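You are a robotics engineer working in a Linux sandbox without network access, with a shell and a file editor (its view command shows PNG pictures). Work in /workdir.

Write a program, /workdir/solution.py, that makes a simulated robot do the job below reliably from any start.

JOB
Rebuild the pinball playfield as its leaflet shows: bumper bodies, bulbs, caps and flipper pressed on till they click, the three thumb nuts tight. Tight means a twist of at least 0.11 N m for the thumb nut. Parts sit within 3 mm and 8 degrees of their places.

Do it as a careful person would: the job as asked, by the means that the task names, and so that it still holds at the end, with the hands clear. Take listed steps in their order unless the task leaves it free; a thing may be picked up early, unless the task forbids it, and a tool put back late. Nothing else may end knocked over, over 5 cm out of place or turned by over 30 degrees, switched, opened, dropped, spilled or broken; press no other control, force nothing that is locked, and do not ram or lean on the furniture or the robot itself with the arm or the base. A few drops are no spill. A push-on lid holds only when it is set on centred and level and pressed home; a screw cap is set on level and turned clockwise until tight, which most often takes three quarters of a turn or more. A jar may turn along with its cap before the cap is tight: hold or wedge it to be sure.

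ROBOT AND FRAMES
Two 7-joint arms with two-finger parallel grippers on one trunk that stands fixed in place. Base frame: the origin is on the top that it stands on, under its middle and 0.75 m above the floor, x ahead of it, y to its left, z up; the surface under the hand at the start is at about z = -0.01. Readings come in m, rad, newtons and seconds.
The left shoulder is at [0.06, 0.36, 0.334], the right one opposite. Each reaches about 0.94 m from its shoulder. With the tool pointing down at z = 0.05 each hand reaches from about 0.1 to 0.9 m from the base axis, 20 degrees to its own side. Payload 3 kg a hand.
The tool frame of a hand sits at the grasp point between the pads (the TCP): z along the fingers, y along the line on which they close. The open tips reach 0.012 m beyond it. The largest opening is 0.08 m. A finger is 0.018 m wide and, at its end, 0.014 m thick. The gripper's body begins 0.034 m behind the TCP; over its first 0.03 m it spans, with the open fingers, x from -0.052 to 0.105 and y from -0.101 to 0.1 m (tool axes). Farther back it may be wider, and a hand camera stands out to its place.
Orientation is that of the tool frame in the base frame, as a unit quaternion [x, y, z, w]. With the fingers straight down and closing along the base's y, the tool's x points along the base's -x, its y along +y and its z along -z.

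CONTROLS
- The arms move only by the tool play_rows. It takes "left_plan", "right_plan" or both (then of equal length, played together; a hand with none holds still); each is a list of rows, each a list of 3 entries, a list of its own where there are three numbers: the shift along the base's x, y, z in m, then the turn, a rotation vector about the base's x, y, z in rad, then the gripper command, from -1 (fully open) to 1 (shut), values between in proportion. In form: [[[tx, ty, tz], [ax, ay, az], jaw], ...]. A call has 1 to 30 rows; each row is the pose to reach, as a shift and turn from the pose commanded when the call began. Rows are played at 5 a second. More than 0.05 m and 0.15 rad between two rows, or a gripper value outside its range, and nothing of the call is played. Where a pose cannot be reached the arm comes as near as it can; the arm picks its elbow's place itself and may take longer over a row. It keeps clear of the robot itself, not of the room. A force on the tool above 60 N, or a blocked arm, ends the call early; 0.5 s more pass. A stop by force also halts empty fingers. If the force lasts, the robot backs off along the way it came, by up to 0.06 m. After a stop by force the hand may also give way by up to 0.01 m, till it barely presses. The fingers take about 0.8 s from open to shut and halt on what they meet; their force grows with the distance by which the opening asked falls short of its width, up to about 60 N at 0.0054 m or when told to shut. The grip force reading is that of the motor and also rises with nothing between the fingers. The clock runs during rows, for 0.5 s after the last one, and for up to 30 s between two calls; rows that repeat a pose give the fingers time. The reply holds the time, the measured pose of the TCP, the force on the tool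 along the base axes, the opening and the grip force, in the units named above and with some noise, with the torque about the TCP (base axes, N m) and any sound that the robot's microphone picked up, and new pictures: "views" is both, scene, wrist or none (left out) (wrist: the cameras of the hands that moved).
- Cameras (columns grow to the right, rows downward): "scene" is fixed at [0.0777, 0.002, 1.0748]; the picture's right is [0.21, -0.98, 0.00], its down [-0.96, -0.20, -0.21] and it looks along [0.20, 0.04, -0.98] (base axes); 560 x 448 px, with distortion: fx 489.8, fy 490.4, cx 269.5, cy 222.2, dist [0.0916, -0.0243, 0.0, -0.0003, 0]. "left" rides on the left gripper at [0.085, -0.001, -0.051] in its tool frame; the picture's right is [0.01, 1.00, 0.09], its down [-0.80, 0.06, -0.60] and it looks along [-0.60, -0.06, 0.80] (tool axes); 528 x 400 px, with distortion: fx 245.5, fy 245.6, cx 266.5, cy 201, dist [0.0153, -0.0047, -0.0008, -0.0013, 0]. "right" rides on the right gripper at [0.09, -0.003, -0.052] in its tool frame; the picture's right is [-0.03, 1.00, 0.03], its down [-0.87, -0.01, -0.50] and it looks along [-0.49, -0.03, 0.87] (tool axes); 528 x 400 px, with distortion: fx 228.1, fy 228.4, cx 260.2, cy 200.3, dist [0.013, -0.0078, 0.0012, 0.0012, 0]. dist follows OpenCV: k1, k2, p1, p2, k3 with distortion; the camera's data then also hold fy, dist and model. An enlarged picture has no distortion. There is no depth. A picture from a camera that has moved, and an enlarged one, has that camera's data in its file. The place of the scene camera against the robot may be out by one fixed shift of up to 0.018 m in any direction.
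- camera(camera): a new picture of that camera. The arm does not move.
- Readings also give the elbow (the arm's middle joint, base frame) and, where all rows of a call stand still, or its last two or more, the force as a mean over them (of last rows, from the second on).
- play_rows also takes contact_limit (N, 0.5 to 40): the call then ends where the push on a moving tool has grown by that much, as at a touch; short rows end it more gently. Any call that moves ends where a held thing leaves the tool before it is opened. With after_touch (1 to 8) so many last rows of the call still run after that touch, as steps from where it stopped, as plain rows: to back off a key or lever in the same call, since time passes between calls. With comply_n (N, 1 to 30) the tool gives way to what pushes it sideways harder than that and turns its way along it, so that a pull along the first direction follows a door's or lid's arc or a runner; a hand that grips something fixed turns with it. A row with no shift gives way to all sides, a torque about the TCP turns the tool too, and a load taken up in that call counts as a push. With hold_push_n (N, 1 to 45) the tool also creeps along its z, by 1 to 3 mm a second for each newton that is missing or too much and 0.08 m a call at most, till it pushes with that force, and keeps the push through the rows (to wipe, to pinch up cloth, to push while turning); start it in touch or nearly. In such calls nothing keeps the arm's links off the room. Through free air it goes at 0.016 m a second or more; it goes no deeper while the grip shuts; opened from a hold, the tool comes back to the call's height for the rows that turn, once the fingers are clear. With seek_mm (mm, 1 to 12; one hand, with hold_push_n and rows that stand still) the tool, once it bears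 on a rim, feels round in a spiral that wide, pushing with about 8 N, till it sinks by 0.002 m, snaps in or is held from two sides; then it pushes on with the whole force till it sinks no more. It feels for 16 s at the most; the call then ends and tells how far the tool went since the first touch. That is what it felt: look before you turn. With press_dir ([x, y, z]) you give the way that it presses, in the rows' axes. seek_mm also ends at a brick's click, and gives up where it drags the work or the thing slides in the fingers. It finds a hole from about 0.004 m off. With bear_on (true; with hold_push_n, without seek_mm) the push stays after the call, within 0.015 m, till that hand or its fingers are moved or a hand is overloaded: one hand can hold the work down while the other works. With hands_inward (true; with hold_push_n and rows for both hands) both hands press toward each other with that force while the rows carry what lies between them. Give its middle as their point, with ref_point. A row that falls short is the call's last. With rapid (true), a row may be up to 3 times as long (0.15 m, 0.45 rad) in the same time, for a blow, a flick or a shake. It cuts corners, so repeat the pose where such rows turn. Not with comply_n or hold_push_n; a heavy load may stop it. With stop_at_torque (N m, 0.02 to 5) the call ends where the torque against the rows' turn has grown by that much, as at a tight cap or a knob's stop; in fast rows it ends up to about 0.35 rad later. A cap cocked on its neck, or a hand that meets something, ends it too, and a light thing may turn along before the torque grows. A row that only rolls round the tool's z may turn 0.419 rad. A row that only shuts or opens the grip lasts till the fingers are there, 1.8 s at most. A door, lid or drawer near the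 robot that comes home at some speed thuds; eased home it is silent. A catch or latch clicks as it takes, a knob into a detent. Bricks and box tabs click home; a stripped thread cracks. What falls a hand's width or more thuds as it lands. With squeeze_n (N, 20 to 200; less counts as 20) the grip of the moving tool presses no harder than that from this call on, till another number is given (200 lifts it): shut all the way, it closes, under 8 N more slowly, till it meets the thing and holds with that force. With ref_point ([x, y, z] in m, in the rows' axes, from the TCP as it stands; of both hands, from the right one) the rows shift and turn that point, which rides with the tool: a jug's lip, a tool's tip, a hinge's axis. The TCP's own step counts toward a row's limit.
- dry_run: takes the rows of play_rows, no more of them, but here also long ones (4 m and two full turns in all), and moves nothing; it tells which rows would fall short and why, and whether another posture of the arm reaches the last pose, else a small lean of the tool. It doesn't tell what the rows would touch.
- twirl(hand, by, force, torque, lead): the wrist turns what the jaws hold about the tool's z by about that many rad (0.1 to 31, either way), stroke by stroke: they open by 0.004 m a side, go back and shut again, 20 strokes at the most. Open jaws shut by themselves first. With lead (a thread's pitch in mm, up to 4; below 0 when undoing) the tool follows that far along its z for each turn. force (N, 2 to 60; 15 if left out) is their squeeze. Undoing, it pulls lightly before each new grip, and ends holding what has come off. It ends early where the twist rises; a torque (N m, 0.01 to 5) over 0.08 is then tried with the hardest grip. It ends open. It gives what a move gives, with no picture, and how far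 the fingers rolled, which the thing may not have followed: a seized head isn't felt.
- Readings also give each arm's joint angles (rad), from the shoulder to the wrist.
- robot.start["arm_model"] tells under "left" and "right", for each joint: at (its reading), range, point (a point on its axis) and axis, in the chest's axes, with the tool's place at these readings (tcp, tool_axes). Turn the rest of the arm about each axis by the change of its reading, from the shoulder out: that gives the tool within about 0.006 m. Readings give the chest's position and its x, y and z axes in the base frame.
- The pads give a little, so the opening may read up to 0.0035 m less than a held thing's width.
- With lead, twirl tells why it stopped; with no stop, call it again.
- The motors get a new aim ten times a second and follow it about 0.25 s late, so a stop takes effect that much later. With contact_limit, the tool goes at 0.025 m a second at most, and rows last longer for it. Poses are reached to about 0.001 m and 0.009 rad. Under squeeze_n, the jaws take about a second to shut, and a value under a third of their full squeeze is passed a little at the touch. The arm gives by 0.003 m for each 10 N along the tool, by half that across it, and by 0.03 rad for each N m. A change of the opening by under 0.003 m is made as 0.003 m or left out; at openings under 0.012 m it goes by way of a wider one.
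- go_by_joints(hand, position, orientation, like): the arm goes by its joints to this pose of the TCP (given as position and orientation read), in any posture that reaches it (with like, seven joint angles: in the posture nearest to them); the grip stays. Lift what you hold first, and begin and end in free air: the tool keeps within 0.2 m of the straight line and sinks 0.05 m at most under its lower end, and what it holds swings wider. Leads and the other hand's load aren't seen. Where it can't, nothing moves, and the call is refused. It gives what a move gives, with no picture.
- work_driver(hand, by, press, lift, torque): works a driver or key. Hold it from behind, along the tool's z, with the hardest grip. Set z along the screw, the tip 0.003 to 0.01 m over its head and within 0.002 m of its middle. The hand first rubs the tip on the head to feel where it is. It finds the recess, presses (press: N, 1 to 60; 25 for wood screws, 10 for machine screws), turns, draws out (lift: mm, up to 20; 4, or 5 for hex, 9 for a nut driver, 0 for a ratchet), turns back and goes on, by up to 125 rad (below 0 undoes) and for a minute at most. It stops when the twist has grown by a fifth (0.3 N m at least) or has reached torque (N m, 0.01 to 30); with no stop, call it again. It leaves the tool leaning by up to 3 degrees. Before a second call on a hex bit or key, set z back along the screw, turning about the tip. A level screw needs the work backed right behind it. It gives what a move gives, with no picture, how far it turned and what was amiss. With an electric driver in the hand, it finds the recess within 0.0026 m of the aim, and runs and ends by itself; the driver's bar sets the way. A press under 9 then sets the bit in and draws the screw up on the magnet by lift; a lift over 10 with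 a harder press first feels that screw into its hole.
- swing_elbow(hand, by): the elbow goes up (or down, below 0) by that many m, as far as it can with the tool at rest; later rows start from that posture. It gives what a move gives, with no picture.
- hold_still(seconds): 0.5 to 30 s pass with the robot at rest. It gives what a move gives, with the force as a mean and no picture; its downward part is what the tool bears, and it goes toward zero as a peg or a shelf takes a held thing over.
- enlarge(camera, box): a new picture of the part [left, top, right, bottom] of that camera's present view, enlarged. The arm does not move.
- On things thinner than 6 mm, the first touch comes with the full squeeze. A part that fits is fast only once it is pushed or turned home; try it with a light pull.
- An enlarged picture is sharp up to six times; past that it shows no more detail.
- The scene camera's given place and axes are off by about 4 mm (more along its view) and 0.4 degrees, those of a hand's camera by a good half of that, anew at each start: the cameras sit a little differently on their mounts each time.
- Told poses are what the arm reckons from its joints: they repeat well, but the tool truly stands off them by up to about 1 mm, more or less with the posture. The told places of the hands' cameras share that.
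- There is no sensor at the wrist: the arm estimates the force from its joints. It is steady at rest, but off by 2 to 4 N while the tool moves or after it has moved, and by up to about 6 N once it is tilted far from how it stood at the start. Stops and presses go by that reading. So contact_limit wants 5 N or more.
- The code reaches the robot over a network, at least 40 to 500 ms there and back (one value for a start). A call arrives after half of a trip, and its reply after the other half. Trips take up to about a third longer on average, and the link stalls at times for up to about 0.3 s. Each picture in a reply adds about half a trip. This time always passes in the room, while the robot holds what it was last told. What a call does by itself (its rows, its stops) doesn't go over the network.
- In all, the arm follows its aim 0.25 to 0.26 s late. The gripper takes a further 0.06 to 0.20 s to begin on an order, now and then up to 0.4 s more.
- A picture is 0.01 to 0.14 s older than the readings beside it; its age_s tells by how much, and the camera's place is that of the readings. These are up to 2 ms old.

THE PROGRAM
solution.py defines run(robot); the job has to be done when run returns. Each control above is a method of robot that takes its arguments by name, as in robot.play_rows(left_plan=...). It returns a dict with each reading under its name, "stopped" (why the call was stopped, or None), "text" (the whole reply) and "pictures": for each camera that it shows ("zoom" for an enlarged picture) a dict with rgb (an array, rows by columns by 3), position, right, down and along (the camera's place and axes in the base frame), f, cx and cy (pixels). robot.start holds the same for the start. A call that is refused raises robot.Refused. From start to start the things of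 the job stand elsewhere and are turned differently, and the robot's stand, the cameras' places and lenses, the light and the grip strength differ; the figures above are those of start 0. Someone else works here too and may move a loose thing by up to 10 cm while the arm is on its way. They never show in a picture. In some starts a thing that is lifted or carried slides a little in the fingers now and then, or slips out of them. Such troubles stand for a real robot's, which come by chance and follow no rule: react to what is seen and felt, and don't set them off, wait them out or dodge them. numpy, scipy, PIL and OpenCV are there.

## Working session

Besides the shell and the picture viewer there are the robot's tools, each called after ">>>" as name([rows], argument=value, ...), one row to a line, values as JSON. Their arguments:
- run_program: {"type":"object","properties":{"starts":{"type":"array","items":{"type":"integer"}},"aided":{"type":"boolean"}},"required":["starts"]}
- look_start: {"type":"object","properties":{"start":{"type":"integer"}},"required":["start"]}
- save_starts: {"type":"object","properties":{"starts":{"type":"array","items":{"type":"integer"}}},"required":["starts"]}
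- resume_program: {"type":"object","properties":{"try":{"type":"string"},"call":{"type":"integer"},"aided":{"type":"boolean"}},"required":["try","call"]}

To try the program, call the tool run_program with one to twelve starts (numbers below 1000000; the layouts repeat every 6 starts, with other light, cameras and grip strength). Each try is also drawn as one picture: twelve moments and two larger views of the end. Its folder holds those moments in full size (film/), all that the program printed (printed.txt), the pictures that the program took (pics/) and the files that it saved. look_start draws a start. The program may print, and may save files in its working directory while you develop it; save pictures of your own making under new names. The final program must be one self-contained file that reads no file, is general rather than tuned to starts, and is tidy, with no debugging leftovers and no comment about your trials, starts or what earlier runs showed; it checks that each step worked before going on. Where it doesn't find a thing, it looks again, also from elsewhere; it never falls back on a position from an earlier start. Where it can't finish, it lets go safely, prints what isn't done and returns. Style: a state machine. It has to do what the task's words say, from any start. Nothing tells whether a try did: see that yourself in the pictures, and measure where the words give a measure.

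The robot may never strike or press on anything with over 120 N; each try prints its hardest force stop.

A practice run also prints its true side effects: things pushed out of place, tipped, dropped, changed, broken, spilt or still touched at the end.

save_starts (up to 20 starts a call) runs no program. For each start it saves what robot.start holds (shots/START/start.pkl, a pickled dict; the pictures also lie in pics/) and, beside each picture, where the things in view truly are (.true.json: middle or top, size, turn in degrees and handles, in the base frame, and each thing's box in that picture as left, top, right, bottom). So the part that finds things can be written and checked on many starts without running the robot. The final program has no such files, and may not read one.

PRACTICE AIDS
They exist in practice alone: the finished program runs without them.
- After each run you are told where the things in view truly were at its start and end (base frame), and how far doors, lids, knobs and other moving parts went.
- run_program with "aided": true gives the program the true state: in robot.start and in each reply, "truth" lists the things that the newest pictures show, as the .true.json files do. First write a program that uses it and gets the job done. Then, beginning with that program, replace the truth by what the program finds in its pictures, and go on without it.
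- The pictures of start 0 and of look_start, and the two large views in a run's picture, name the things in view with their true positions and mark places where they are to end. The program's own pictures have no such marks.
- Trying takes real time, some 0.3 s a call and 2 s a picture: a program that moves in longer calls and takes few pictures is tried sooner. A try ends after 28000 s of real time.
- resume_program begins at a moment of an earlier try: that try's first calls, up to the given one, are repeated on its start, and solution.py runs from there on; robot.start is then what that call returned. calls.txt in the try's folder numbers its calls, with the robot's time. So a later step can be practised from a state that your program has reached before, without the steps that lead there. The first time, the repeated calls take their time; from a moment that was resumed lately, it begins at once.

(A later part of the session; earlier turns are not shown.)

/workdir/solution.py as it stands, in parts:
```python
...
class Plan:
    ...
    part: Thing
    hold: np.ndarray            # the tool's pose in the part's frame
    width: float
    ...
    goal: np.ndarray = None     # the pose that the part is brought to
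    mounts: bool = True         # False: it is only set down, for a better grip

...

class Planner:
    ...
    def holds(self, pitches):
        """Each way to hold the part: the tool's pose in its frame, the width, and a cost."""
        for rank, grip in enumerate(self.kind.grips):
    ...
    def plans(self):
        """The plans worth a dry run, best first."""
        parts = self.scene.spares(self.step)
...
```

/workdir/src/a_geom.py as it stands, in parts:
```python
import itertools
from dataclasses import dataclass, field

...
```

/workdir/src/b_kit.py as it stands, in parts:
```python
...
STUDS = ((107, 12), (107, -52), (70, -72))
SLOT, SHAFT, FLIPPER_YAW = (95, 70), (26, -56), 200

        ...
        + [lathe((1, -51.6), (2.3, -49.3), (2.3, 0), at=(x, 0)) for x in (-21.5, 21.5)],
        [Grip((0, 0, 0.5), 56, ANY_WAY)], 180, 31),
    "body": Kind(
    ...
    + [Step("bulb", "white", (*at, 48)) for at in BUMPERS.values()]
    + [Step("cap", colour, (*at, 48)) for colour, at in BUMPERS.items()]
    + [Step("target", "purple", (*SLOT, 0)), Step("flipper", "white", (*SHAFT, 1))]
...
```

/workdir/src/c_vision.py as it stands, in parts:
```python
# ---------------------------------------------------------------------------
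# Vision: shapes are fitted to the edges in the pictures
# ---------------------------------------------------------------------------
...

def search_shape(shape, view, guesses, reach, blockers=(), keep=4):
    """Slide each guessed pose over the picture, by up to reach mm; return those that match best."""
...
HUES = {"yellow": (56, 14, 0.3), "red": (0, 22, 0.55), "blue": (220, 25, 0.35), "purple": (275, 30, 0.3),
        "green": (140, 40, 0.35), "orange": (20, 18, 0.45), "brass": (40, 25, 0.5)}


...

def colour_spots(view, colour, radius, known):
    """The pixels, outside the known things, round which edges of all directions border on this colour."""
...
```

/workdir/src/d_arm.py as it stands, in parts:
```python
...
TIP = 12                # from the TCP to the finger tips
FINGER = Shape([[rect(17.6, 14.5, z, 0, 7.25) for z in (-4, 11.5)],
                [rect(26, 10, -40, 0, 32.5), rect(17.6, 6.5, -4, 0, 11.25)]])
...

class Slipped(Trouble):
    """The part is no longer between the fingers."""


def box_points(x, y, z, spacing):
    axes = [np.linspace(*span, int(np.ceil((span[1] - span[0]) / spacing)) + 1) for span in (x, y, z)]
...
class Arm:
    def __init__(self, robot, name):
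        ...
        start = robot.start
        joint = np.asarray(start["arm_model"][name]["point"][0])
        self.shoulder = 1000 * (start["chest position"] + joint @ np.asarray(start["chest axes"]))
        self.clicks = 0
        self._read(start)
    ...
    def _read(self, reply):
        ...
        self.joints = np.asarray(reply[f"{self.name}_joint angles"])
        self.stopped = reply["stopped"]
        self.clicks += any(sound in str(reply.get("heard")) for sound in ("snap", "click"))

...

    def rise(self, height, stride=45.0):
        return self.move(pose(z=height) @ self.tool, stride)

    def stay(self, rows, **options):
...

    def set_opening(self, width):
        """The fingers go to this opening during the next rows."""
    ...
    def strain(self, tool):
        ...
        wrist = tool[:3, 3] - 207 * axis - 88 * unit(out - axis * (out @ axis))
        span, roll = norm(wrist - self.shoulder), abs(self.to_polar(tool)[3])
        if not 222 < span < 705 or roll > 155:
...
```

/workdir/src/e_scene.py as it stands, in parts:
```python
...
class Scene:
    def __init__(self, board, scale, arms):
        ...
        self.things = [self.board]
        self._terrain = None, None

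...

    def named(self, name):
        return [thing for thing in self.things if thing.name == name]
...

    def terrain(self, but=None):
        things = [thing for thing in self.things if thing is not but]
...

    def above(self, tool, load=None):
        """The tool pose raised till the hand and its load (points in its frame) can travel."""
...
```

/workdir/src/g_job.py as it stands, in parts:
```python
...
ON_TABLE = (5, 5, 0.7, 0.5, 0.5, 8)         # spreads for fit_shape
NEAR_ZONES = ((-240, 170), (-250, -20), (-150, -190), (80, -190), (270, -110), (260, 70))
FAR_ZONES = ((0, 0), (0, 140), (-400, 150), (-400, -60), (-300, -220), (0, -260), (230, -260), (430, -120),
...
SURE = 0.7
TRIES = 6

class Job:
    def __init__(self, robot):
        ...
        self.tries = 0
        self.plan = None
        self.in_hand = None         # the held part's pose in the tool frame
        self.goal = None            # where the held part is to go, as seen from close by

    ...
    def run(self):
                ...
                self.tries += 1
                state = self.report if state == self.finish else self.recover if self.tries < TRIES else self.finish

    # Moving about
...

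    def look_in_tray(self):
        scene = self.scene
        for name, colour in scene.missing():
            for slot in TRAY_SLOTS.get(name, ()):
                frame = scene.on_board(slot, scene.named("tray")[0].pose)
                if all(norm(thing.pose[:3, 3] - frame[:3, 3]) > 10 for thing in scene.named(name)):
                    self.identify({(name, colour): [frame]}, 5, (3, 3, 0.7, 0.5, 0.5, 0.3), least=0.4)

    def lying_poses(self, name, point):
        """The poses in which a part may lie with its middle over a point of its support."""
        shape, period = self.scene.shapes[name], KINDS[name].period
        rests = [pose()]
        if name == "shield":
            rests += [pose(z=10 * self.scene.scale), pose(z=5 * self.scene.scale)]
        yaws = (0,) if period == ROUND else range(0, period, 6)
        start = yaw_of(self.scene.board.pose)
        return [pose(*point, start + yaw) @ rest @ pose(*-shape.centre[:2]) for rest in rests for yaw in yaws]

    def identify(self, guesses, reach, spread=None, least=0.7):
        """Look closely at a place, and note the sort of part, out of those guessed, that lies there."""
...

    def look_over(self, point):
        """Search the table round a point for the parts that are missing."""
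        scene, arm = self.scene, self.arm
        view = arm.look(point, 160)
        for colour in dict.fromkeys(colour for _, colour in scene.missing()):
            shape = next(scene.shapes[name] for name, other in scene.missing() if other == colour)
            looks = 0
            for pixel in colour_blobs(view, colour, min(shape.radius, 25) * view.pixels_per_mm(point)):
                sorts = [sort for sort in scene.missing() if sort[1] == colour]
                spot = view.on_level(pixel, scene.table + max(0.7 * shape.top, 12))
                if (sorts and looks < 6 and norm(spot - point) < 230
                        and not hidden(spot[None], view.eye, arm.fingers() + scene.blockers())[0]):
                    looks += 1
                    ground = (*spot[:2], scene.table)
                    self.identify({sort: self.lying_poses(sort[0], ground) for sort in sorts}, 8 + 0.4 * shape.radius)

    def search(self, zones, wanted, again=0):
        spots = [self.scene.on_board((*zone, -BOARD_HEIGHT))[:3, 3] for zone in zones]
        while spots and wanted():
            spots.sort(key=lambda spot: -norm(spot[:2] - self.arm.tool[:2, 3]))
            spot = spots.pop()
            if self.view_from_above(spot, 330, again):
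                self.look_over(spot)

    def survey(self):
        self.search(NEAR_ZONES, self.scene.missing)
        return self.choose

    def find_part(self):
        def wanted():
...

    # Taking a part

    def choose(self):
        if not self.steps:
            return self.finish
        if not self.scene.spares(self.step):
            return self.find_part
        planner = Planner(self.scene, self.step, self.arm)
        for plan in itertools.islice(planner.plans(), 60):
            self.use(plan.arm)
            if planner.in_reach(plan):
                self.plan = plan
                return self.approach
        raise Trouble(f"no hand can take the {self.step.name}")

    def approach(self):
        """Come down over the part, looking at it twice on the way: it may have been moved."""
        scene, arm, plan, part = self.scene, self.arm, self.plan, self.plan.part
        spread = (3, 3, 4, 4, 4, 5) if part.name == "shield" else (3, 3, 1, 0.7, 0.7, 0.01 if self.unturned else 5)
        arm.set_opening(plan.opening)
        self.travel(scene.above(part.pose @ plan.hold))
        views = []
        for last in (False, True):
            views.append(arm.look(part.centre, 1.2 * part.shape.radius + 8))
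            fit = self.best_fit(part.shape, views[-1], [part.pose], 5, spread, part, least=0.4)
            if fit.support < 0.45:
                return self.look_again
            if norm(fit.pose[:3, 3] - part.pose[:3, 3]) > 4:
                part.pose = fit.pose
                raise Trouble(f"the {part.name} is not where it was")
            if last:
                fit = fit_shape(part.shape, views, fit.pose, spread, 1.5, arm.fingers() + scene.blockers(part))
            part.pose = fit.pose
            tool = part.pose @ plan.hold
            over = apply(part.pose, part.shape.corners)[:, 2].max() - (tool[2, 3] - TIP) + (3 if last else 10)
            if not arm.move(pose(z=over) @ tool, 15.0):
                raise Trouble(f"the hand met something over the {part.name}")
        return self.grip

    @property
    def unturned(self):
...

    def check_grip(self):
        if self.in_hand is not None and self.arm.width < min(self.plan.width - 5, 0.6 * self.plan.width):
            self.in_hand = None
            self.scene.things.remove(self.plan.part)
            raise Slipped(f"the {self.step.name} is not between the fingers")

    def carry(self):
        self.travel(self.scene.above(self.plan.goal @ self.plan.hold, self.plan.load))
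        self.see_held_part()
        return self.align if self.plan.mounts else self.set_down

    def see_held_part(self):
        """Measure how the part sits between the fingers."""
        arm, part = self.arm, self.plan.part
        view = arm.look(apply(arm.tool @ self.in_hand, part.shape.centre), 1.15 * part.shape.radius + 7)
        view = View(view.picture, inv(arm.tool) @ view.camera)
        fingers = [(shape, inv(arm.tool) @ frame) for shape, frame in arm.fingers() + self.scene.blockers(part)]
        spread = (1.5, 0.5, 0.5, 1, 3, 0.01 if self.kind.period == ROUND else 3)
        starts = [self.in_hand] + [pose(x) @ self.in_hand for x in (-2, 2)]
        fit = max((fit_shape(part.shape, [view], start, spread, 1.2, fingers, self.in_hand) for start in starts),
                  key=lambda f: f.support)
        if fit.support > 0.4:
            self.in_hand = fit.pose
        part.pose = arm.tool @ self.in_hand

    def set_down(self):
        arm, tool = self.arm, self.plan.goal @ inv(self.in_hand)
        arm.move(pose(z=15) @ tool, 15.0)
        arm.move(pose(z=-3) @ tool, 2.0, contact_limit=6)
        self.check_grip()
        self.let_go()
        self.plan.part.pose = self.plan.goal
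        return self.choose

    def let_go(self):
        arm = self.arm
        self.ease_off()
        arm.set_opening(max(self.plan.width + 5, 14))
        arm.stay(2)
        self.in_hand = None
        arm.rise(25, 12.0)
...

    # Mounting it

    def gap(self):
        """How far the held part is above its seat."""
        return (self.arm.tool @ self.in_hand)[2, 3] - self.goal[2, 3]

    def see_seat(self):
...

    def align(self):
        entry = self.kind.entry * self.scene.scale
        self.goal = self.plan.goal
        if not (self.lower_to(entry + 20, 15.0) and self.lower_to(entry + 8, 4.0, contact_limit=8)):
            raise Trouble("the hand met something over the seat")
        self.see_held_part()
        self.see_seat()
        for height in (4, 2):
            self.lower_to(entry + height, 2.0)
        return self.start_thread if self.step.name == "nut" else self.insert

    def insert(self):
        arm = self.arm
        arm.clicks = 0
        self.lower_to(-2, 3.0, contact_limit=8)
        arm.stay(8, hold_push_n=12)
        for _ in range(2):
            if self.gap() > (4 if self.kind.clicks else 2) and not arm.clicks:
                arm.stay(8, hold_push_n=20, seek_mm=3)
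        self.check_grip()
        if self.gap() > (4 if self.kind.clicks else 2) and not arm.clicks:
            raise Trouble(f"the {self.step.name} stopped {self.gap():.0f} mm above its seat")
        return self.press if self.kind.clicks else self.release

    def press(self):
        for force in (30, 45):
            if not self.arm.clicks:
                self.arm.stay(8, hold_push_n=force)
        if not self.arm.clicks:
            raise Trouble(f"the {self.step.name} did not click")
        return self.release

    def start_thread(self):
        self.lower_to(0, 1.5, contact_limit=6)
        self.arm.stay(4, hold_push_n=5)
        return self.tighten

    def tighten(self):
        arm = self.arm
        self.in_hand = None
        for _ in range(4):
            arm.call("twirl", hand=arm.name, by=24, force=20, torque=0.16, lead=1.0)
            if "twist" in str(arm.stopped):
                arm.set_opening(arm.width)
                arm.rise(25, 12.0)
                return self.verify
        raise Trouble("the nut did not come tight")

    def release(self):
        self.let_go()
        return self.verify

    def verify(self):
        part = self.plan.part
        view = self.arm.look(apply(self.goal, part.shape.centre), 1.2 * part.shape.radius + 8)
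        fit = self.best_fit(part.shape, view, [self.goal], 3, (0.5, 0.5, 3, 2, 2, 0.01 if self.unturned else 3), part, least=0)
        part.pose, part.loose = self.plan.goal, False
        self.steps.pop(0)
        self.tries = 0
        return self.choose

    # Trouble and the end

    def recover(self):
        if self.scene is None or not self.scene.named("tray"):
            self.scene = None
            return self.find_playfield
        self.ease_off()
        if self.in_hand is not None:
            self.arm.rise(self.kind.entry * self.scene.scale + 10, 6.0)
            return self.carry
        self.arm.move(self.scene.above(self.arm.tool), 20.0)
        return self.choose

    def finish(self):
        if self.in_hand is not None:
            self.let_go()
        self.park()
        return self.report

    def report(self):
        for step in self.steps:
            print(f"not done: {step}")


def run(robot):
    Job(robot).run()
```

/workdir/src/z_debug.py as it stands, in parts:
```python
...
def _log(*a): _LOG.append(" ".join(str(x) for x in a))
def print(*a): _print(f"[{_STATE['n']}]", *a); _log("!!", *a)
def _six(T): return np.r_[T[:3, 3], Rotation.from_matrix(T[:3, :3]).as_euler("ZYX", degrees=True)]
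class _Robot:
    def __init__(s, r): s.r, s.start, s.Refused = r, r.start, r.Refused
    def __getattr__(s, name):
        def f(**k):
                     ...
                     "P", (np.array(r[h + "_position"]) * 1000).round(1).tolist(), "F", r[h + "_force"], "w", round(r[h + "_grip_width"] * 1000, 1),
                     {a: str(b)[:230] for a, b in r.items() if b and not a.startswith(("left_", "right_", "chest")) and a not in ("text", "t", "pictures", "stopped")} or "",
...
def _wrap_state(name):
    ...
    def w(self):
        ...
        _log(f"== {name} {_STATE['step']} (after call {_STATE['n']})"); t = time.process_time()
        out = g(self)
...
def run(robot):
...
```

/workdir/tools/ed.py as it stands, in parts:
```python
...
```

```bash
cd /workdir && python3 - <<'E'
import sys; sys.path.insert(0,'tools')
from ed import F
f=F('c_vision.py')
f.s=f.s[:f.s.index('def colour_spots')]+'''def likely_pixels(view, colour, radius, known):
    """Where, outside the known things, a part of this colour and radius may be; the likeliest first."""
    free = cv2.dilate(view.silhouette(known), np.ones((9, 9), np.uint8)) == 0
    if colour in METALS:
        # Metal mirrors the table, so go by edges of all directions close together.
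        tensor = view.tensor * (free / (view.tensor[..., 0] + view.tensor[..., 2] + 8))[..., None]
        xx, xy, yy = cv2.split(cv2.GaussianBlur(tensor, (0, 0), 0.8 * radius))
        score = (xx + yy - np.hypot(xx - yy, xy)) * radius / 12
    else:
        rgb = cv2.GaussianBlur(view.rgb, (0, 0), 1.0)
        ground = cv2.resize(cv2.medianBlur(np.ascontiguousarray(rgb[::4, ::4]), 41), tuple(view.size))
        mask = np.float32(free & colour_mask(rgb, colour) & (norm(np.float32(rgb) - ground, axis=2) > 28))
        score = cv2.GaussianBlur(mask, (0, 0), 0.6 * radius) - cv2.GaussianBlur(mask, (0, 0), 1.8 * radius)
    rows, cols = np.nonzero((score == cv2.dilate(score, np.ones((15, 15), np.uint8))) & (score > 0.08))
    return [(cols[i], rows[i]) for i in np.argsort(-score[rows, cols])]


'''
f.rep('''"brass": (40, 25, 0.5)}\n''','''"brass": (40, 25, 0.4)}\nMETALS = ("brass", "chrome")\n''')

f=F('d_arm.py')
f.rep('''        joint = np.asarray(start["arm_model"][name]["point"][0])
        self.shoulder = 1000 * (start["chest position"] + joint @ np.asarray(start["chest axes"]))
''','''        joints = np.array([start["arm_model"][arm]["point"][0] for arm in ("left", "right")[::self.side]])
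        self.shoulder, self.other_shoulder = 1000 * (start["chest position"] + joints @ start["chest axes"])
''')
f.rep('''reply["stopped"]\n''','''reply["stopped"] or next((key for key in reply if "out of reach" in key), None)\n''')
f.between('        span, roll = norm(wrist','\n\n\n','''        gap = wrist - self.shoulder
        folded, stretched = norm(np.r_[gap[:2], max(gap[2], 0)]), norm(gap)
        crowded = norm(apply(tool, [(0, 0, -200), (0, 0, -260)])[:, :2] - self.other_shoulder[:2], axis=1).min()
        roll = abs(self.to_polar(tool)[3])
        excess = np.array([(280 - folded) / 58, (stretched - 630) / 75, (250 - crowded) / 70, (roll - 125) / 30])
        return np.inf if excess.max() > 1 else 4 * excess.clip(0).sum() + roll / 400''')
f.rep('''    def rise(self, height, stride=45.0):
        return self.move(pose(z=height) @ self.tool, stride)
''','''    def rise(self, height, stride=45.0, **options):
        return self.move(pose(z=height) @ self.tool, stride, **options)
''')
f.rep('''    def set_opening(''','''    def push(self, force, lean=0.0, **options):
        """Push down. Under load the arm gives outward, which a lean toward the shoulder cancels."""
        way = unit(np.r_[lean * unit(self.shoulder[:2] - self.tool[:2, 3]), -1])
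        self.stay(8, hold_push_n=force, press_dir=way.tolist(), **options)

    def ease_off(self):
        """Take back a push, so that the hand doesn't spring forward when it opens."""
        for _ in range(3):
            if self.force[2] > 5:
                self.move(pose(*(GIVE * (self.force - self.force.clip(-2, 2)))) @ self.tool, 5.0)

    def set_opening(''')
f.rep('''FINGER = Shape''','''GIVE = np.array([0.12, 0.12, 0.33])     # of the arm, in mm per newton
FINGER = Shape''')

f=F('e_scene.py')
f.between('    def terrain(self','    def above','''    def terrain(self, *without):
        things = [thing for thing in self.things if thing not in without]
        key = b"".join(thing.pose.tobytes() for thing in things)
        if key not in self._terrains:
            self._terrains = dict(list(self._terrains.items())[-3:])
            self._terrains[key] = Terrain(self.table, things, self.arms)
        return self._terrains[key]

''')
f.rep("self._terrain = None, None","self._terrains = {}")
f.rep('''    def named(self''','''    def slots(self, name):
        """The poses in which the tray holds this sort of part."""
        return [self.on_board(slot, self.named("tray")[0].pose) for slot in TRAY_SLOTS.get(name, ())]

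    def named(self''')
f=F('b_kit.py')
f.rep('[Grip((0, 0, 0.5), 56, ANY_WAY)], 180, 31','[Grip((0, 0, 2), 56, ANY_WAY)], 180, 31')
f.rep('Step("cap", colour, (*at, 48))','Step("cap", colour, (*at, 47.3))')
f.rep('''SLOT, SHAFT, FLIPPER_YAW''','''SPARE_ROOM = ((-65, -50), (-100, -50), (-70, -68))     # where a part can be set down for a new grip
SLOT, SHAFT, FLIPPER_YAW''')
E
cat > src/f_plan.py <<'E'
# ---------------------------------------------------------------------------
# Choosing a part, a hand and a grip
# ---------------------------------------------------------------------------

MOUNT, SET_DOWN, DRAG = "mount", "set down", "drag"
PITCHES = (0, 15, -15, 30, -25, 45)     # of the hand against the part; above 0 the camera is raised


@dataclass
class Plan:
    cost: float
    arm: Arm
    part: Thing
    hold: np.ndarray            # the tool's pose in the part's frame
    width: float
    opening: float
    pick: np.ndarray            # the tool's pose as it takes the part
    goal: np.ndarray = None     # the pose that the part is brought to
    action: str = MOUNT

    @property
    def load(self):
        return apply(inv(self.hold), self.part.shape.corners)


def by_cost(plans):
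    return sorted((plan for plan in plans if plan.cost < np.inf), key=lambda plan: plan.cost)


class Planner:
    def __init__(self, scene, step, active, failures):
        self.scene, self.step, self.kind = scene, step, KINDS[step.name]
        self.active, self.failures = active, failures
        self._costs = {}

    def pose_cost(self, arm, tool, opening, part):
        """What it costs the arm to be at this pose, and its roll there."""
        key = arm.name, id(part), round(opening), (tool.round(2) + 0.0).tobytes()
        if key not in self._costs:
            cost = arm.strain(tool)
            if cost < np.inf:
                cost += self.scene.terrain(part).tightness(arm, tool, opening)
            self._costs[key] = cost, arm.to_polar(tool)[3]
        return self._costs[key]

    def holds(self, pitches):
        """Each way to hold the part: the tool's pose in its frame, the width, and a cost."""
        for rank, grip in enumerate(self.kind.grips):
            x, y, z = self.scene.scale * np.array(grip.at)
            for across, half, pitch in itertools.product(grip.across, (-90, 90), pitches):
                pad = 8 * np.cos(np.radians(pitch)) + 9 * abs(np.sin(np.radians(pitch)))
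                hold = pose(x, y, z + pad, across + half) @ DOWN @ pose(pitch=pitch) @ pose(z=8 - TIP)
                off_axis = abs(wrap(across, 180)) / 90 if self.kind.period == 180 else 0
                yield hold, self.scene.scale * grip.width, abs(pitch) / 5 + 2 * rank + off_axis

    def doubt(self, arm, part, tool):
        """A cost for being like a plan that has failed."""
        return sum(2 + 6 * (norm(turn_between(tool, plan.pick)) < 0.5)
                   for plan in self.failures if plan.arm is arm and plan.part is part)

    def picks(self, part, frame, pitches):
        for arm, (hold, width, cost) in itertools.product(self.scene.arms, list(self.holds(pitches))):
            tool = frame @ hold
            room, opening = min((self.pose_cost(arm, tool, opening, part)[0] + extra, opening)
                                for opening, extra in ((min(width + 13, 80), 0), (width + 6, 1.5)))
            if room < np.inf:
                eye = apply(pose(z=25) @ tool, arm.mount[:3, 3])
                unseen = hidden(apply(frame, part.shape.corners[::5]), eye, self.scene.blockers(part)[:3]).mean()
                swing = abs(arm.to_polar(tool)[3] - arm.to_polar(arm.tool)[3]) / 300 + 0.5 * (arm is not self.active)
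                cost += room + 3 * unseen + swing + self.doubt(arm, part, tool)
                yield Plan(cost, arm, part, hold, width, opening, tool)

    def best_goal(self, plan, goals, action):
        """The plan with the best of these (pose, cost) pairs as its goal."""
        first = plan.arm.to_polar(plan.pick)[3]
        best = replace(plan, cost=np.inf)
        for goal, extra in goals:
            cost, roll = self.pose_cost(plan.arm, goal @ plan.hold, plan.width + 6, plan.part)
            cost += plan.cost + extra + abs(roll - first) / 200
            if cost < best.cost:
                best = replace(plan, cost=cost, goal=goal, action=action)
        return best

    @cached_property
    def seats(self):
        return [(self.scene.on_board(self.step.seat) @ pose(yaw=yaw), 0) for yaw in range(0, 360, self.kind.period)]

    def mountings(self, part, frame, pitches):
        pitches = (0,) if part.name == "nut" else pitches       # a nut is turned about the tool's axis
        return by_cost(self.best_goal(pick, self.seats, MOUNT) for pick in self.picks(part, frame, pitches))

    def rests(self, part):
        """The poses in which the part can be set down, each with a cost of mounting it from there."""
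        scene, period = self.scene, self.kind.period
        frames = scene.slots(part.name) or [scene.on_board((*spot, 0)) @ pose(yaw=yaw) @ pose(*-part.shape.centre[:2])
                                            for spot in SPARE_ROOM for yaw in range(0, period, 45)]
        rests = []
        for frame in frames:
            if scene.terrain(part).depth(apply(frame, part.shape.points * (1, 1, 0)), 3) < 1:
                for plan in self.mountings(part, frame, (0,))[:1]:
                    rests += [(frame @ pose(yaw=turn), 5 + plan.cost / 2) for turn in range(0, 360, period)]
        return rests

    def set_downs(self, part):
        rests = self.rests(part)
        return [self.best_goal(pick, rests, SET_DOWN) for pick in by_cost(self.picks(part, part.pose, PITCHES))[:40]]

    def drags(self, part):
        """Plans that slide a part that no grip reaches into the open, under the finger tips."""
        scene = self.scene
        fixed = scene.terrain(*(thing for thing in scene.things if thing.loose))
        outline = apply(part.pose, part.shape.points)
        top = apply(part.pose, (*part.shape.points[:, :2].mean(0), part.shape.top))
        for way in range(0, 360, 45):
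            heading, cost = apply(pose(yaw=yaw_of(scene.board.pose) + way), (1, 0, 0)), 10
            for distance in range(15, 151, 15):
                if fixed.depth(outline + distance * heading, 1) > 5:
                    break
                cost += 0.3 + 2 * (scene.terrain(part).depth(outline + distance * heading, 1) > 5)
                goal = pose(*(distance * heading)) @ part.pose
                short = pose(*(goal[:3, 3] - 10 * heading)[:2], scene.table, yaw_of(goal))
                later = min((plan.cost for plan in self.picks(part, short, (0,))), default=np.inf)
                for arm, yaw in itertools.product(scene.arms, range(0, 360, 30)) if later < np.inf else ():
                    tool = pose(*top[:2], top[2] + TIP, yaw_of(scene.board.pose) + yaw) @ DOWN
                    room = max(self.pose_cost(arm, pose(*(gone * heading)) @ tool, 0, part)[0]
                               for gone in range(0, distance + 1, 15))
                    yield Plan(cost + later + room + self.doubt(arm, part, tool),
                               arm, part, inv(part.pose) @ tool, 0, 0, tool, goal, DRAG)

    def plans(self):
        """The plans worth a dry run, best first."""
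        parts = self.scene.spares(self.step)
        plain = by_cost(plan for part in parts for plan in self.mountings(part, part.pose, (0,)))
        yield from self.varied([plan for plan in plain if plan.cost < 4], 10)
        yield from self.varied(by_cost(plan for part in parts for plan in
                                       self.mountings(part, part.pose, PITCHES) + self.set_downs(part)), 50)
        if self.step.name not in TRAY_SLOTS:
            yield from self.varied(by_cost(plan for part in parts for plan in self.drags(part)), 20)

    @staticmethod
    def varied(plans, most):
        """Leave out the plans that differ little from a better one."""
        kept = []
        for plan in plans:
            if len(kept) < most and not any(plan.arm is other.arm and plan.part is other.part
                                            and norm(turn_between(plan.pick, other.pick)) < 0.17 for other in kept):
                kept.append(plan)
                yield plan

    def in_reach(self, plan):
        arm, above = plan.arm, self.scene.above
        start, place, lifted = above(arm.tool), plan.goal @ plan.hold, above(plan.pick, plan.load)
        return arm.can_follow([start] + arm.arc(start, above(plan.pick), 6) + [plan.pick, lifted]
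                              + arm.arc(lifted, above(place, plan.load), 6) + [place])


E
python3 - <<'E'
import sys; sys.path.insert(0,'/workdir/tools')
from ed import F
f=F('g_job.py')
f.rep("TRIES = 6","TRIES = 8")
f.rep('''        self.plan = None
''','''        self.plan = None
        self.failures = []          # the plans that have failed at this step
''')
f.rep('''                state = self.report if state == self.finish else self.recover if self.tries < TRIES else self.finish
''','''                if state == self.finish:
                    state = self.report
                else:
                    state = self.recover if self.tries < TRIES + 3 else self.finish
''')
f.between('    def look_in_tray','    def identify','''    def look_in_tray(self):
        scene = self.scene
        for name, colour in scene.missing():
            for frame in scene.slots(name):
                if all(norm(thing.pose[:3, 3] - frame[:3, 3]) > 10 for thing in scene.named(name)):
                    self.identify({(name, colour): [frame]}, 5, IN_SLOT, least=0.4)

    def lying_poses(self, name, point):
        """The poses in which a part may lie with its middle over a point of its support."""
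        shape, period = self.scene.shapes[name], KINDS[name].period
        rests = [pose()]
        if name == "shield":
            rests += [pose(z=10 * self.scene.scale), pose(z=9, roll=10), pose(z=5, pitch=10), pose(z=5, pitch=-10)]
        yaws = (0,) if period == ROUND else range(0, period, 6)
        start = yaw_of(self.scene.board.pose)
        return [pose(*point, start + yaw) @ rest @ pose(*-shape.centre[:2]) for rest in rests for yaw in yaws]

''')
f.rep('''NEAR_ZONES = ''','''IN_SLOT = (3, 3, 0.4, 0.5, 0.5, 0.3)
NEAR_ZONES = ''')
f.between('    def look_over','    def search','''    def look_over(self, point):
        """Search the table round a point for the parts that are missing."""
        scene, arm = self.scene, self.arm
        view = arm.look(point, 160)
        for colour in dict.fromkeys(colour for _, colour in scene.missing()):
            shape = next(scene.shapes[name] for name, other in scene.missing() if other == colour)
            known = arm.fingers() + scene.blockers()
            for pixel in likely_pixels(view, colour, min(shape.radius, 25) * view.pixels_per_mm(point), known)[:8]:
                sorts = [sort for sort in scene.missing() if sort[1] == colour]
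                spot = view.on_level(pixel, scene.table + max(0.7 * shape.top, 12))
                if sorts and norm(spot - point) < 230 and not hidden(spot[None], view.eye, scene.blockers())[0]:
                    ground = (*spot[:2], scene.table)
                    self.identify({sort: self.lying_poses(sort[0], ground) for sort in sorts}, 8 + 0.4 * shape.radius)

    def see_again(self, part, prior):
        """Measure a known part once more; tells whether it is still there."""
        spread = (3, 3, 3, 4, 4, 5) if part.name == "shield" else (3, 3, 0.4, 0.5, 0.5, self.yaw_spread(part, 5))
        view = self.arm.look(part.centre, 1.2 * part.shape.radius + 8)
        fit = self.best_fit(part.shape, view, [prior], 5, spread, part, least=0.4)
        if fit.support > 0.45:
            part.pose = fit.pose
        return fit.support > 0.45

    @staticmethod
    def yaw_spread(part, spread):
        """From above, nothing shows how a round part is turned."""
        return 0.01 if KINDS[part.name].period == ROUND or part.name == "ring" else spread

''')
f.between('    # Taking a part','    def check_grip','''    # Taking a part

    def planner(self):
        return Planner(self.scene, self.step, self.arm, self.failures)

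    def choose(self):
        self.plan = None
        if not self.steps or self.tries >= TRIES:
            return self.finish
        if not self.scene.spares(self.step):
            return self.find_part
        planner = self.planner()
        for plan in planner.plans():
            self.use(plan.arm)
            if planner.in_reach(plan):
                self.plan = plan
                return self.approach
        self.park()
        raise Trouble(f"no hand can take the {self.step.name}")

    def approach(self):
        """Come down over the part, looking at it twice on the way: it may have been moved."""
        arm, plan, part = self.arm, self.plan, self.plan.part
        expected = part.pose
        arm.set_opening(plan.opening)
        self.travel(self.scene.above(plan.pick))
        for clearance in (10, 3):
            if not self.see_again(part, expected) or norm(part.pose[:3, 3] - expected[:3, 3]) > 4:
                raise Trouble(f"the {part.name} is not where it was")
            tool = part.pose @ plan.hold
            over = apply(part.pose, part.shape.corners)[:, 2].max() - (tool[2, 3] - TIP) + clearance
            if not arm.move(pose(z=over) @ tool, 12.0):
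                raise Trouble(f"the hand was stopped over the {part.name} ({arm.stopped})")
        return self.drag if plan.action == DRAG else self.grip

    def drag(self):
        arm, plan = self.arm, self.plan
        arm.move(pose(z=-4) @ plan.pick, 3.0, contact_limit=6)
        arm.push(10)
        arm.move(pose(*(plan.goal - plan.part.pose)[:2, 3]) @ arm.tool, 3.0, hold_push_n=10)
        arm.ease_off()
        arm.rise(30, 10.0)
        plan.part.pose = plan.goal
        self.tries += 1
        return self.look_again

    def grip(self):
        arm, plan, part = self.arm, self.plan, self.plan.part
        tool = part.pose @ plan.hold
        if not arm.move(tool, 5.0, contact_limit=9) and arm.tool[2, 3] > tool[2, 3] + 2:
            raise Trouble(f"the fingers were stopped beside the {part.name}")
        arm.ease_off()
        arm.set_opening(0)
        arm.stay(2, squeeze_n=200)
        self.in_hand = inv(arm.tool) @ part.pose
        self.in_hand[1, 3] = inv(plan.hold)[1, 3]
        if not (-7 < arm.width - plan.width < 2 and arm.rise(18, 5.0, contact_limit=40)):
            self.let_go()
            raise Trouble(f"the fingers did not get the {part.name} free")
        arm.rise(max(0.0, -part.shape.corners[:, 2].min() - 10), 10.0)
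        return self.carry

''')
f.between('    def check_grip','    # Mounting it','''    def check_grip(self):
        if self.in_hand is not None and self.arm.width < min(self.plan.width - 7, 0.6 * self.plan.width):
            self.plan.part.pose = self.arm.tool @ self.in_hand
            self.in_hand = None
            raise Trouble(f"the {self.step.name} has slipped out of the fingers")

    def carry(self):
        plan = self.plan
        self.check_grip()
        self.travel(self.scene.above(plan.goal @ plan.hold, plan.load))
        if not self.see_held_part():
            return self.set_down if plan.action == SET_DOWN else self.change_grip
        slide = self.in_hand @ plan.hold
        if norm(slide[:3, 3]) > 2 or norm(turn_between(pose(), slide)) > 0.07:
            plan.hold, plan.pick = inv(self.in_hand), self.arm.tool
            if plan.action == MOUNT:
                better = self.planner().best_goal(plan, self.planner().seats, MOUNT)
                if better.cost == np.inf or (plan.part.name == "nut" and norm(plan.hold[:2, 2]) > 0.07):
                    return self.change_grip
                self.plan = better
                return self.carry
        return self.align if plan.action == MOUNT else self.set_down

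    def see_held_part(self):
        """Measure how the part sits between the fingers; tells whether that worked."""
        arm, shape = self.arm, self.plan.part.shape
        to_hand, prior = inv(arm.tool @ DOWN), DOWN @ self.in_hand
        view = arm.look(apply(arm.tool @ self.in_hand, shape.centre), 1.15 * shape.radius + 8)
        view = View(view.picture, to_hand @ view.camera)
        blockers = [(other, to_hand @ frame) for other, frame in arm.fingers() + self.scene.blockers(self.plan.part)]
        yaw = 0.01 if self.kind.period == ROUND else 3
        fit = fit_shape(shape, [view], prior, (1.5, 0.5, 0.5, 1, 2, yaw), 1.5, blockers)
        slid = [twist((0, 0, -drop, 0, pitch, 0)) @ prior for drop in (0, 3, 6, 10) for pitch in np.arange(-1, 1.1, 0.1)]
        for start in search_shape(shape, view, slid, 5, blockers):
            other = fit_shape(shape, [view], start, (3, 1, 3, 2, 5, yaw), 1.5, blockers, least=0.4)
            if other.support > fit.support + 0.06:
                fit = other
        if fit.support > 0.45:
            self.in_hand = DOWN @ fit.pose
        return fit.support > 0.45

    def change_grip(self):
        planner = self.planner()
        plan = planner.best_goal(self.plan, planner.rests(self.plan.part), SET_DOWN)
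        if plan.cost == np.inf:
            raise Trouble(f"there is no room to set the {self.step.name} down")
        self.plan = plan
        return self.carry

    def set_down(self):
        arm, tool = self.arm, self.plan.goal @ inv(self.in_hand)
        arm.move(pose(z=12 - self.plan.part.shape.corners[:, 2].min()) @ tool, 12.0)
        arm.move(pose(z=-3) @ tool, 2.0, contact_limit=6)
        arm.push(6)
        self.check_grip()
        self.let_go()
        self.plan.part.pose = self.plan.goal
        self.tries += 1
        return self.choose

    def let_go(self):
        arm = self.arm
        arm.ease_off()
        arm.set_opening(max(self.plan.width + 5, arm.width + 6, 14))
        arm.stay(2)
        self.in_hand = None
        arm.rise(25, 12.0)

''')
f.between('    def align','    def start_thread','''    def align(self):
        entry = self.kind.entry * self.scene.scale
        self.goal = self.plan.goal
        if not (self.lower_to(entry + 20, 12.0) and self.lower_to(entry + 8, 4.0, contact_limit=8)):
            raise Trouble("the hand was stopped over the seat")
        self.see_held_part()
        self.see_seat()
        for height in (4, 2):
            self.lower_to(entry + height, 2.0)
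        return self.start_thread if self.step.name == "nut" else self.insert

    def insert(self):
        """Lower the part along its guide; where it catches, feel round for the way in."""
        arm = self.arm
        arm.clicks = 0
        for attempt in range(4):
            self.lower_to(-2, 3.0, contact_limit=8) if attempt == 0 else arm.rise(-2 - self.offset()[2], 3.0, contact_limit=8)
            arm.push(12)
            self.check_grip()
            if arm.clicks or self.offset()[2] < (3.5 if self.kind.clicks else 2):
                return self.press if self.kind.clicks else self.release
            before = self.offset()[2]
            arm.push(12, seek_mm=2.5)
            if norm(self.offset()[:2]) > 3 or self.offset()[2] > before - 1.5:
                break
        raise Trouble(f"the {self.step.name} stopped {self.offset()[2]:.0f} mm above its seat")

    def press(self):
        arm = self.arm
        for force in (28, 45):
            if not arm.clicks:
                arm.push(force, lean=0.16)
        if not arm.clicks:
            arm.rise(-GIVE[2] * 10, 0.7)
        if not arm.clicks:
            raise Trouble(f"the {self.step.name} did not click")
        return self.release

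''')
f.rep('''    def gap(self):
        """How far the held part is above its seat."""
        return (self.arm.tool @ self.in_hand)[2, 3] - self.goal[2, 3]
''','''    def offset(self):
        """Where the held part is from its seat."""
        return (self.arm.tool @ self.in_hand - self.goal)[:3, 3]
''')
f.rep("self.arm.stay(4, hold_push_n=5)","self.arm.push(5)")
f.between('    def tighten','    def release','''    def tighten(self):
        arm = self.arm
        self.plan.part.pose, self.in_hand = arm.tool @ self.in_hand, None
        for _ in range(5):
            arm.call("twirl", hand=arm.name, by=24, force=20, torque=0.16, lead=1.0)
            if arm.stopped:
                break
        tight = "twist" in str(arm.stopped)
        arm.set_opening(max(arm.width, self.plan.width + 6))
        arm.rise(25, 12.0)
        if not tight:
            raise Trouble("the nut did not come tight")
        return self.verify

''')
f.between('    def verify','    def report','''    def verify(self):
        part = self.plan.part
        view = self.arm.look(apply(self.goal, part.shape.centre), 1.2 * part.shape.radius + 8)
        spread = (0.7, 0.7, 3, 2, 2, self.yaw_spread(part, 3))
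        blockers = self.arm.fingers() + self.scene.blockers(part)
        fit = max((fit_shape(part.shape, [view], self.goal, spread, reach, blockers) for reach in (1.5, 3)),
                  key=lambda fit: fit.support)
        part.pose = fit.pose
        error = (fit.pose - self.goal)[:3, 3]
        play = 5 if part.name == "ring" else 2.5        # a ring is centred only by the body that follows it
        if fit.support < 0.45 or norm(error[:2]) > play or abs(error[2]) > 2.5:
            raise Trouble(f"the {part.name} is not in its seat")
        part.pose, part.loose = self.plan.goal, False
        self.steps.pop(0)
        self.tries, self.failures = 0, []
        return self.choose

    # Trouble and the end

    def recover(self):
        if self.scene is None or not self.scene.named("tray"):
            self.scene = None
            return self.find_playfield
        self.arm.ease_off()
        if self.plan:
            self.failures.append(self.plan)
        if self.in_hand is None:
            self.arm.move(self.scene.above(self.arm.tool), 12.0)
            return self.look_again if self.plan else self.choose
        self.arm.move(self.scene.above(self.arm.tool, self.plan.load), 6.0)
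        return self.change_grip if sum(plan is self.plan for plan in self.failures) > 1 else self.carry

    def look_again(self):
        """Bring up to date what lies round the part."""
        scene, part = self.scene, self.plan.part
        spot = np.r_[part.centre[:2], scene.table]
        if self.view_from_above(spot, 330):
            for thing in [thing for thing in scene.things if thing.loose and norm((thing.centre - spot)[:2]) < 120]:
                if not self.see_again(thing, thing.pose):
                    scene.things.remove(thing)
            self.look_over(spot)
        else:
            scene.things.remove(part)
        return self.choose

    def finish(self):
        if self.in_hand is not None:
            self.arm.rise(self.scene.table - self.arm.tool[2, 3], 5.0, contact_limit=7)
            self.let_go()
        self.park()
        return self.report

''')
F('d_arm.py').rep('''class Slipped(Trouble):
    """The part is no longer between the fingers."""


''','')
f=F('z_debug.py')
f.rep('"mounts" if self.plan.mounts else "SETDOWN"','self.plan.action.upper()')
f.rep('''not a.startswith(("left_", "right_", "chest"))''','''not a.startswith(("left_", "right_", "chest", "stop", "left joints", "right joints"))''')
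f.rep('''        out = g(self)
''','''        try: out = g(self)
        finally:
            if name in ("align", "insert", "press", "start_thread") and self.in_hand is not None: _log("   off", _six(inv(self.goal) @ self.arm.tool @ self.in_hand))
            if name == "verify" and _FITS: _log("   seated", _six(inv(self.goal) @ _FITS[-1]["pose"]))
''')
f.rep('''
        if name in ("align", "insert", "press", "start_thread") and self.in_hand is not None: _log("   off", _six(inv(self.goal) @ self.arm.tool @ self.in_hand))
        if name == "verify" and _FITS: _log("   seated", _six(inv(self.goal) @ _FITS[-1]["pose"]))
        return out''','''
        return out''')
f.rep('''import inspect as _i, re as _re
''','''_shp = Job.see_held_part
def _see_held(self):
    b = self.in_hand; ok = _shp(self); c = self.plan.part.shape.centre
    _log("   held", ok, np.r_[apply(self.in_hand, c) - apply(b, c), np.degrees(turn_between(b, self.in_hand))]); return ok
Job.see_held_part = _see_held
''')
f.rep('''def print(*a): _print(f"[{_STATE['n']}]", *a); _log("!!", *a)''','''def print(*a):
    if not (str(a[0]).startswith("not done") and _LOG[-1].startswith("!! not done")): _print(f"[{_STATE['n']}]", *[str(x)[:1500 if "Trace" in str(x) or "File" in str(x) else 130] for x in a])
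    _log("!!", *a)''')
E
sed -i "s/(st=='carry' and nm!='playfield') and cur.append('hand '+sup+f(dd))/pass\n        elif l.startswith('   held'): (st=='carry' or max(map(abs,num(l)))>1.5) and cur.append('hand '+sup+f(num(l)))/" tools/st.py
cat > tools/offline.py <<'E'
from maps import *
class FakeRobot:
    Refused=RuntimeError
    def __init__(s,st): s.start=dict(st); s.start['pictures']={h:dict(p,rgb=np.zeros((400,528,3),np.uint8)) for h,p in st['pictures'].items()}
def load(run,n=None):
    R=Run(run.replace('_','_start')); s=R.snaps[min(R.snaps) if n is None else n]; r=FakeRobot(s['start']); arms=[Arm(r,'left'),Arm(r,'right')]
    for a in arms: a.tool=a.from_polar((420,25*a.side,360,20*a.side,0,0,0))
    return scene_of(s,arms),s
def pitch_of(p): return np.degrees(np.arcsin(p.hold[2,0]))
def simulate(sc,steps,verbose=True):
    out=[];act=sc.arms[0]
    for st in steps:
        for k in range(5):
            if not sc.spares(st): break
            t=time.time(); p=next(Planner(sc,st,act,[]).plans(),None)
            if p is None: out.append(f'{st.name}:NONE'); part=sc.spares(st)[0]; part.pose=sc.on_board(st.seat); part.loose=False; break
            if p.cost>4 or p.action!=MOUNT: out.append(f'{st.name}:{p.arm.name[0]}{p.cost:.0f}/p{pitch_of(p):.0f}'+('' if p.action==MOUNT else '/'+p.action.upper())+f'/{time.time()-t:.0f}s')
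            act=p.arm; p.part.pose=p.goal
            if p.action==DRAG: p.part.pose=pose(*p.goal[:2,3],sc.table,yaw_of(p.goal)); out[-1]+=str(six(inv(sc.board.pose)@p.goal)[:2].round())
            if p.action==MOUNT: p.part.loose=False; break
    return out
if __name__=='__main__':
    for k in range(6):
        sc,s=load(f'011_{k}')
        if k==3: sc.things.append(Thing('nut',sc.shapes['nut'],pose(275,-61,sc.table),'brass',True))
        print(k,*simulate(sc,LEAFLET_STEPS))
E
cd tools && python3 offline.py
```

```text
Traceback (most recent call last):
  File "/workdir/tools/offline.py", line 1, in <module>
    from maps import *
  File "/workdir/tools/maps.py", line 1, in <module>
    from rv import *
  File "/workdir/tools/rv.py", line 1, in <module>
    from dev import *
  File "/workdir/tools/dev.py", line 7, in <module>
    from sol_dev import *
  File "/tmp/sol_dev.py", line 825, in <module>
    class Planner:
  File "/tmp/sol_dev.py", line 879, in Planner
    @cached_property
     ^^^^^^^^^^^^^^^
NameError: name 'cached_property' is not defined
```

```bash
cd /workdir && sed -i 's/^from dataclasses import dataclass, field$/from dataclasses import dataclass, field, replace\nfrom functools import cached_property/' src/*.py && cd tools && python3 offline.py
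```

```text
0 skirt:r5/p-0/2s target:r4/p-0/0s flipper:l9/p15/1s shield:l4/p-0/1s
1 target:r4/p-0/0s flipper:l9/p15/0s post:r5/p-0/1s shield:l14/p9/DRAG/1s[ 244. -106.] nut:r12/p-15/SET DOWN/1s
2 skirt:r5/p-0/3s skirt:r12/p-25/2s body:r5/p-15/1s target:r5/p-0/0s flipper:r5/p-0/1s post:r6/p-15/1s shield:l5/p-0/0s
3 skirt:r5/p-0/2s target:r5/p-0/0s flipper:l9/p-0/SET DOWN/1s nut:NONE
4 skirt:r8/p-15/2s target:r5/p-0/0s flipper:l7/p-0/0s post:r5/p-0/1s shield:l5/p-0/0s nut:l10/p-0/1s
5 skirt:r6/p-0/4s skirt:r9/p-25/2s target:l6/p-0/0s flipper:l10/p-0/SET DOWN/0s post:r6/p-15/1s shield:l6/p-0/0s nut:NONE
```

```bash
cd /workdir && python3 - <<'E'
import sys; sys.path.insert(0,'/workdir/tools')
from ed import F
f=F('f_plan.py')
f.rep('''PITCHES = (0, 15, -15, 30, -25, 45)     # of the hand against the part; above 0 the camera is raised
''','''
# Stances of the hand on a part: its pitch (above 0 the camera is raised) and its shift toward the camera
UPRIGHT = ((0, 0),)
LEANING = UPRIGHT + ((15, 0), (-15, 0), (30, 0), (-25, 0), (45, 0))
OFF_CENTRE = LEANING + ((15, -5), (-15, 5), (30, -5), (-25, 5), (45, -6))
''')
f.rep("for across, half, pitch in itertools.product(grip.across, (-90, 90), pitches):","for across, half, (pitch, shift) in itertools.product(grip.across, (-90, 90), stances):")
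f.rep("pose(pitch=pitch) @ pose(z=8 - TIP)","pose(shift, pitch=pitch) @ pose(z=8 - TIP)")
f.rep("abs(pitch) / 5 + 2 * rank","abs(pitch) / 5 + abs(shift) + 2 * rank")
f.s=f.s.replace("pitches","stances").replace("(0,))","UPRIGHT)").replace("stances = (0,) if","stances = UPRIGHT if"); f.w()
f.rep("self.picks(part, part.pose, PITCHES)","self.picks(part, part.pose, OFF_CENTRE)").rep("PITCHES","LEANING")
E
cat > tools/rand.py <<'E'
from offline import *
NOM={'skirt':[(-310,-110),(-197,-46)],'body':[(-195,45),(-295,45)],'cap':[(-197,130),(-315,160)],'flipper':[(300,-45)],'post':[(-190,-175),(-110,-165),(-40,-190)],'nut':[(60,-180),(110,-150),(200,-125)],'shield':[(225,-20)]}
def layout(seed,arms):
    g=np.random.default_rng(seed); S=g.uniform(.92,1.08)
    sc=Scene(pose(g.uniform(345,405),g.uniform(-5,75),g.uniform(-12,0)+40*S,-90+g.uniform(-12,12)),S,arms); B=sc.board.pose@pose(z=-40*S)
    sc.things+=[Thing('leaflet',Shape(LEAFLET,(),1.05),B@pose(g.uniform(-150,0),187)),Thing('tray',Shape(TRAY,(),S),B@pose(255,65))]
    used={}
    for st in sorted(LEAFLET_STEPS,key=lambda s:s.name!='shield'):
        i=used[st.name]=used.get(st.name,-1)+1; sh=sc.shapes[st.name]
        if st.name in TRAY_SLOTS: T=sc.slots(st.name)[i]
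        else:
            ter=sc.terrain()
            while True:
                T=B@pose(*(NOM[st.name][i]+g.uniform(-60,60,2)*(1.5 if st.name in('flipper','nut') else 1)),0,g.uniform(-10,10) if st.name=='shield' else g.uniform(40,100))
                P=apply(T,sh.points)
                if st.name=='shield':
                    if ter.depth(P,1)>12: continue
                    opts=[]
                    for pi,ro in itertools.product(range(-14,15,2),range(-10,11,2)):
                        U=T@pose(0,0,0,0,pi,ro); U=pose(z=ter.depth(apply(U,sh.points),1))@U; opts.append((apply(U,(5,-10,0))[2],len(opts),U))
                    T=min(opts)[2]; break
                if ter.depth(apply(T,sh.points*(.85,.85,1)),1)<.1 and P[:,0].min()>(155 if abs(T[1,3])>230 else 115): break
        sc.things.append(Thing(st.name,sh,T,st.colour,True))
    return sc
if __name__=='__main__':
    arms=load('011_0')[0].arms; ims=[]
    for seed in range(int(sys.argv[1]),int(sys.argv[2])):
        sc=layout(seed,arms); im=top(sc); o=[x for x in simulate(sc,LEAFLET_STEPS) if 'NONE' in x or 'DRAG' in x or int(re.search(r':.(\d+)',x)[1])>17]
        print(seed,*o,flush=True)
        if any('NONE' in x for x in o): cv2.putText(im,str(seed),(5,15),0,.5,(0,0,0)); cv2.imwrite(f'/tmp/r{seed}.png',im[...,::-1])
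E
sed -i '1a import re' tools/rand.py; cd tools; python3 offline.py | grep -o "nut.*"; rm -f /tmp/r[0-9]*.png; (OMP_NUM_THREADS=1 python3 rand.py 0 14 > /tmp/ra.txt 2>&1 & OMP_NUM_THREADS=1 python3 rand.py 14 28 > /tmp/rb.txt 2>&1; wait); cat /tmp/ra.txt /tmp/rb.txt
```

```text
nut:r12/p-15/SET DOWN/2s
nut:l27/p-25/SET DOWN/1s
nut:l10/p-0/2s
nut:NONE
0
1 shield:l13/p-9/DRAG/1s[296. -63.]
2 shield:l19/p45/0s
3
4 shield:l14/p-14/DRAG/1s[272. -70.]
5
6
7 nut:r21/p-25/SET DOWN/2s
8
9
10 nut:l18/p30/SET DOWN/3s nut:l28/p30/SET DOWN/1s
11 shield:l14/p-4/DRAG/1s[ 173. -109.] nut:l27/p15/SET DOWN/2s
12
13 nut:r20/p-25/SET DOWN/1s
14
15 shield:l12/p-11/DRAG/1s[272. -60.]
16 shield:l14/p-11/DRAG/1s[261. -73.]
17
18 shield:r17/p-2/DRAG/1s[362. -11.]
19 shield:l12/p-12/DRAG/1s[259. -75.]
20
21
22 post:r18/p-15/SET DOWN/1s
23 shield:l15/p-1/DRAG/1s[ 189. -129.]
24 nut:r19/p-15/SET DOWN/1s
25 nut:l19/p-25/SET DOWN/2s
26 shield:l12/p-11/DRAG/1s[262. -81.] nut:l15/p-0/DRAG/2s[239. -14.]
27 shield:l13/p-9/DRAG/1s[ 278. -107.]
```

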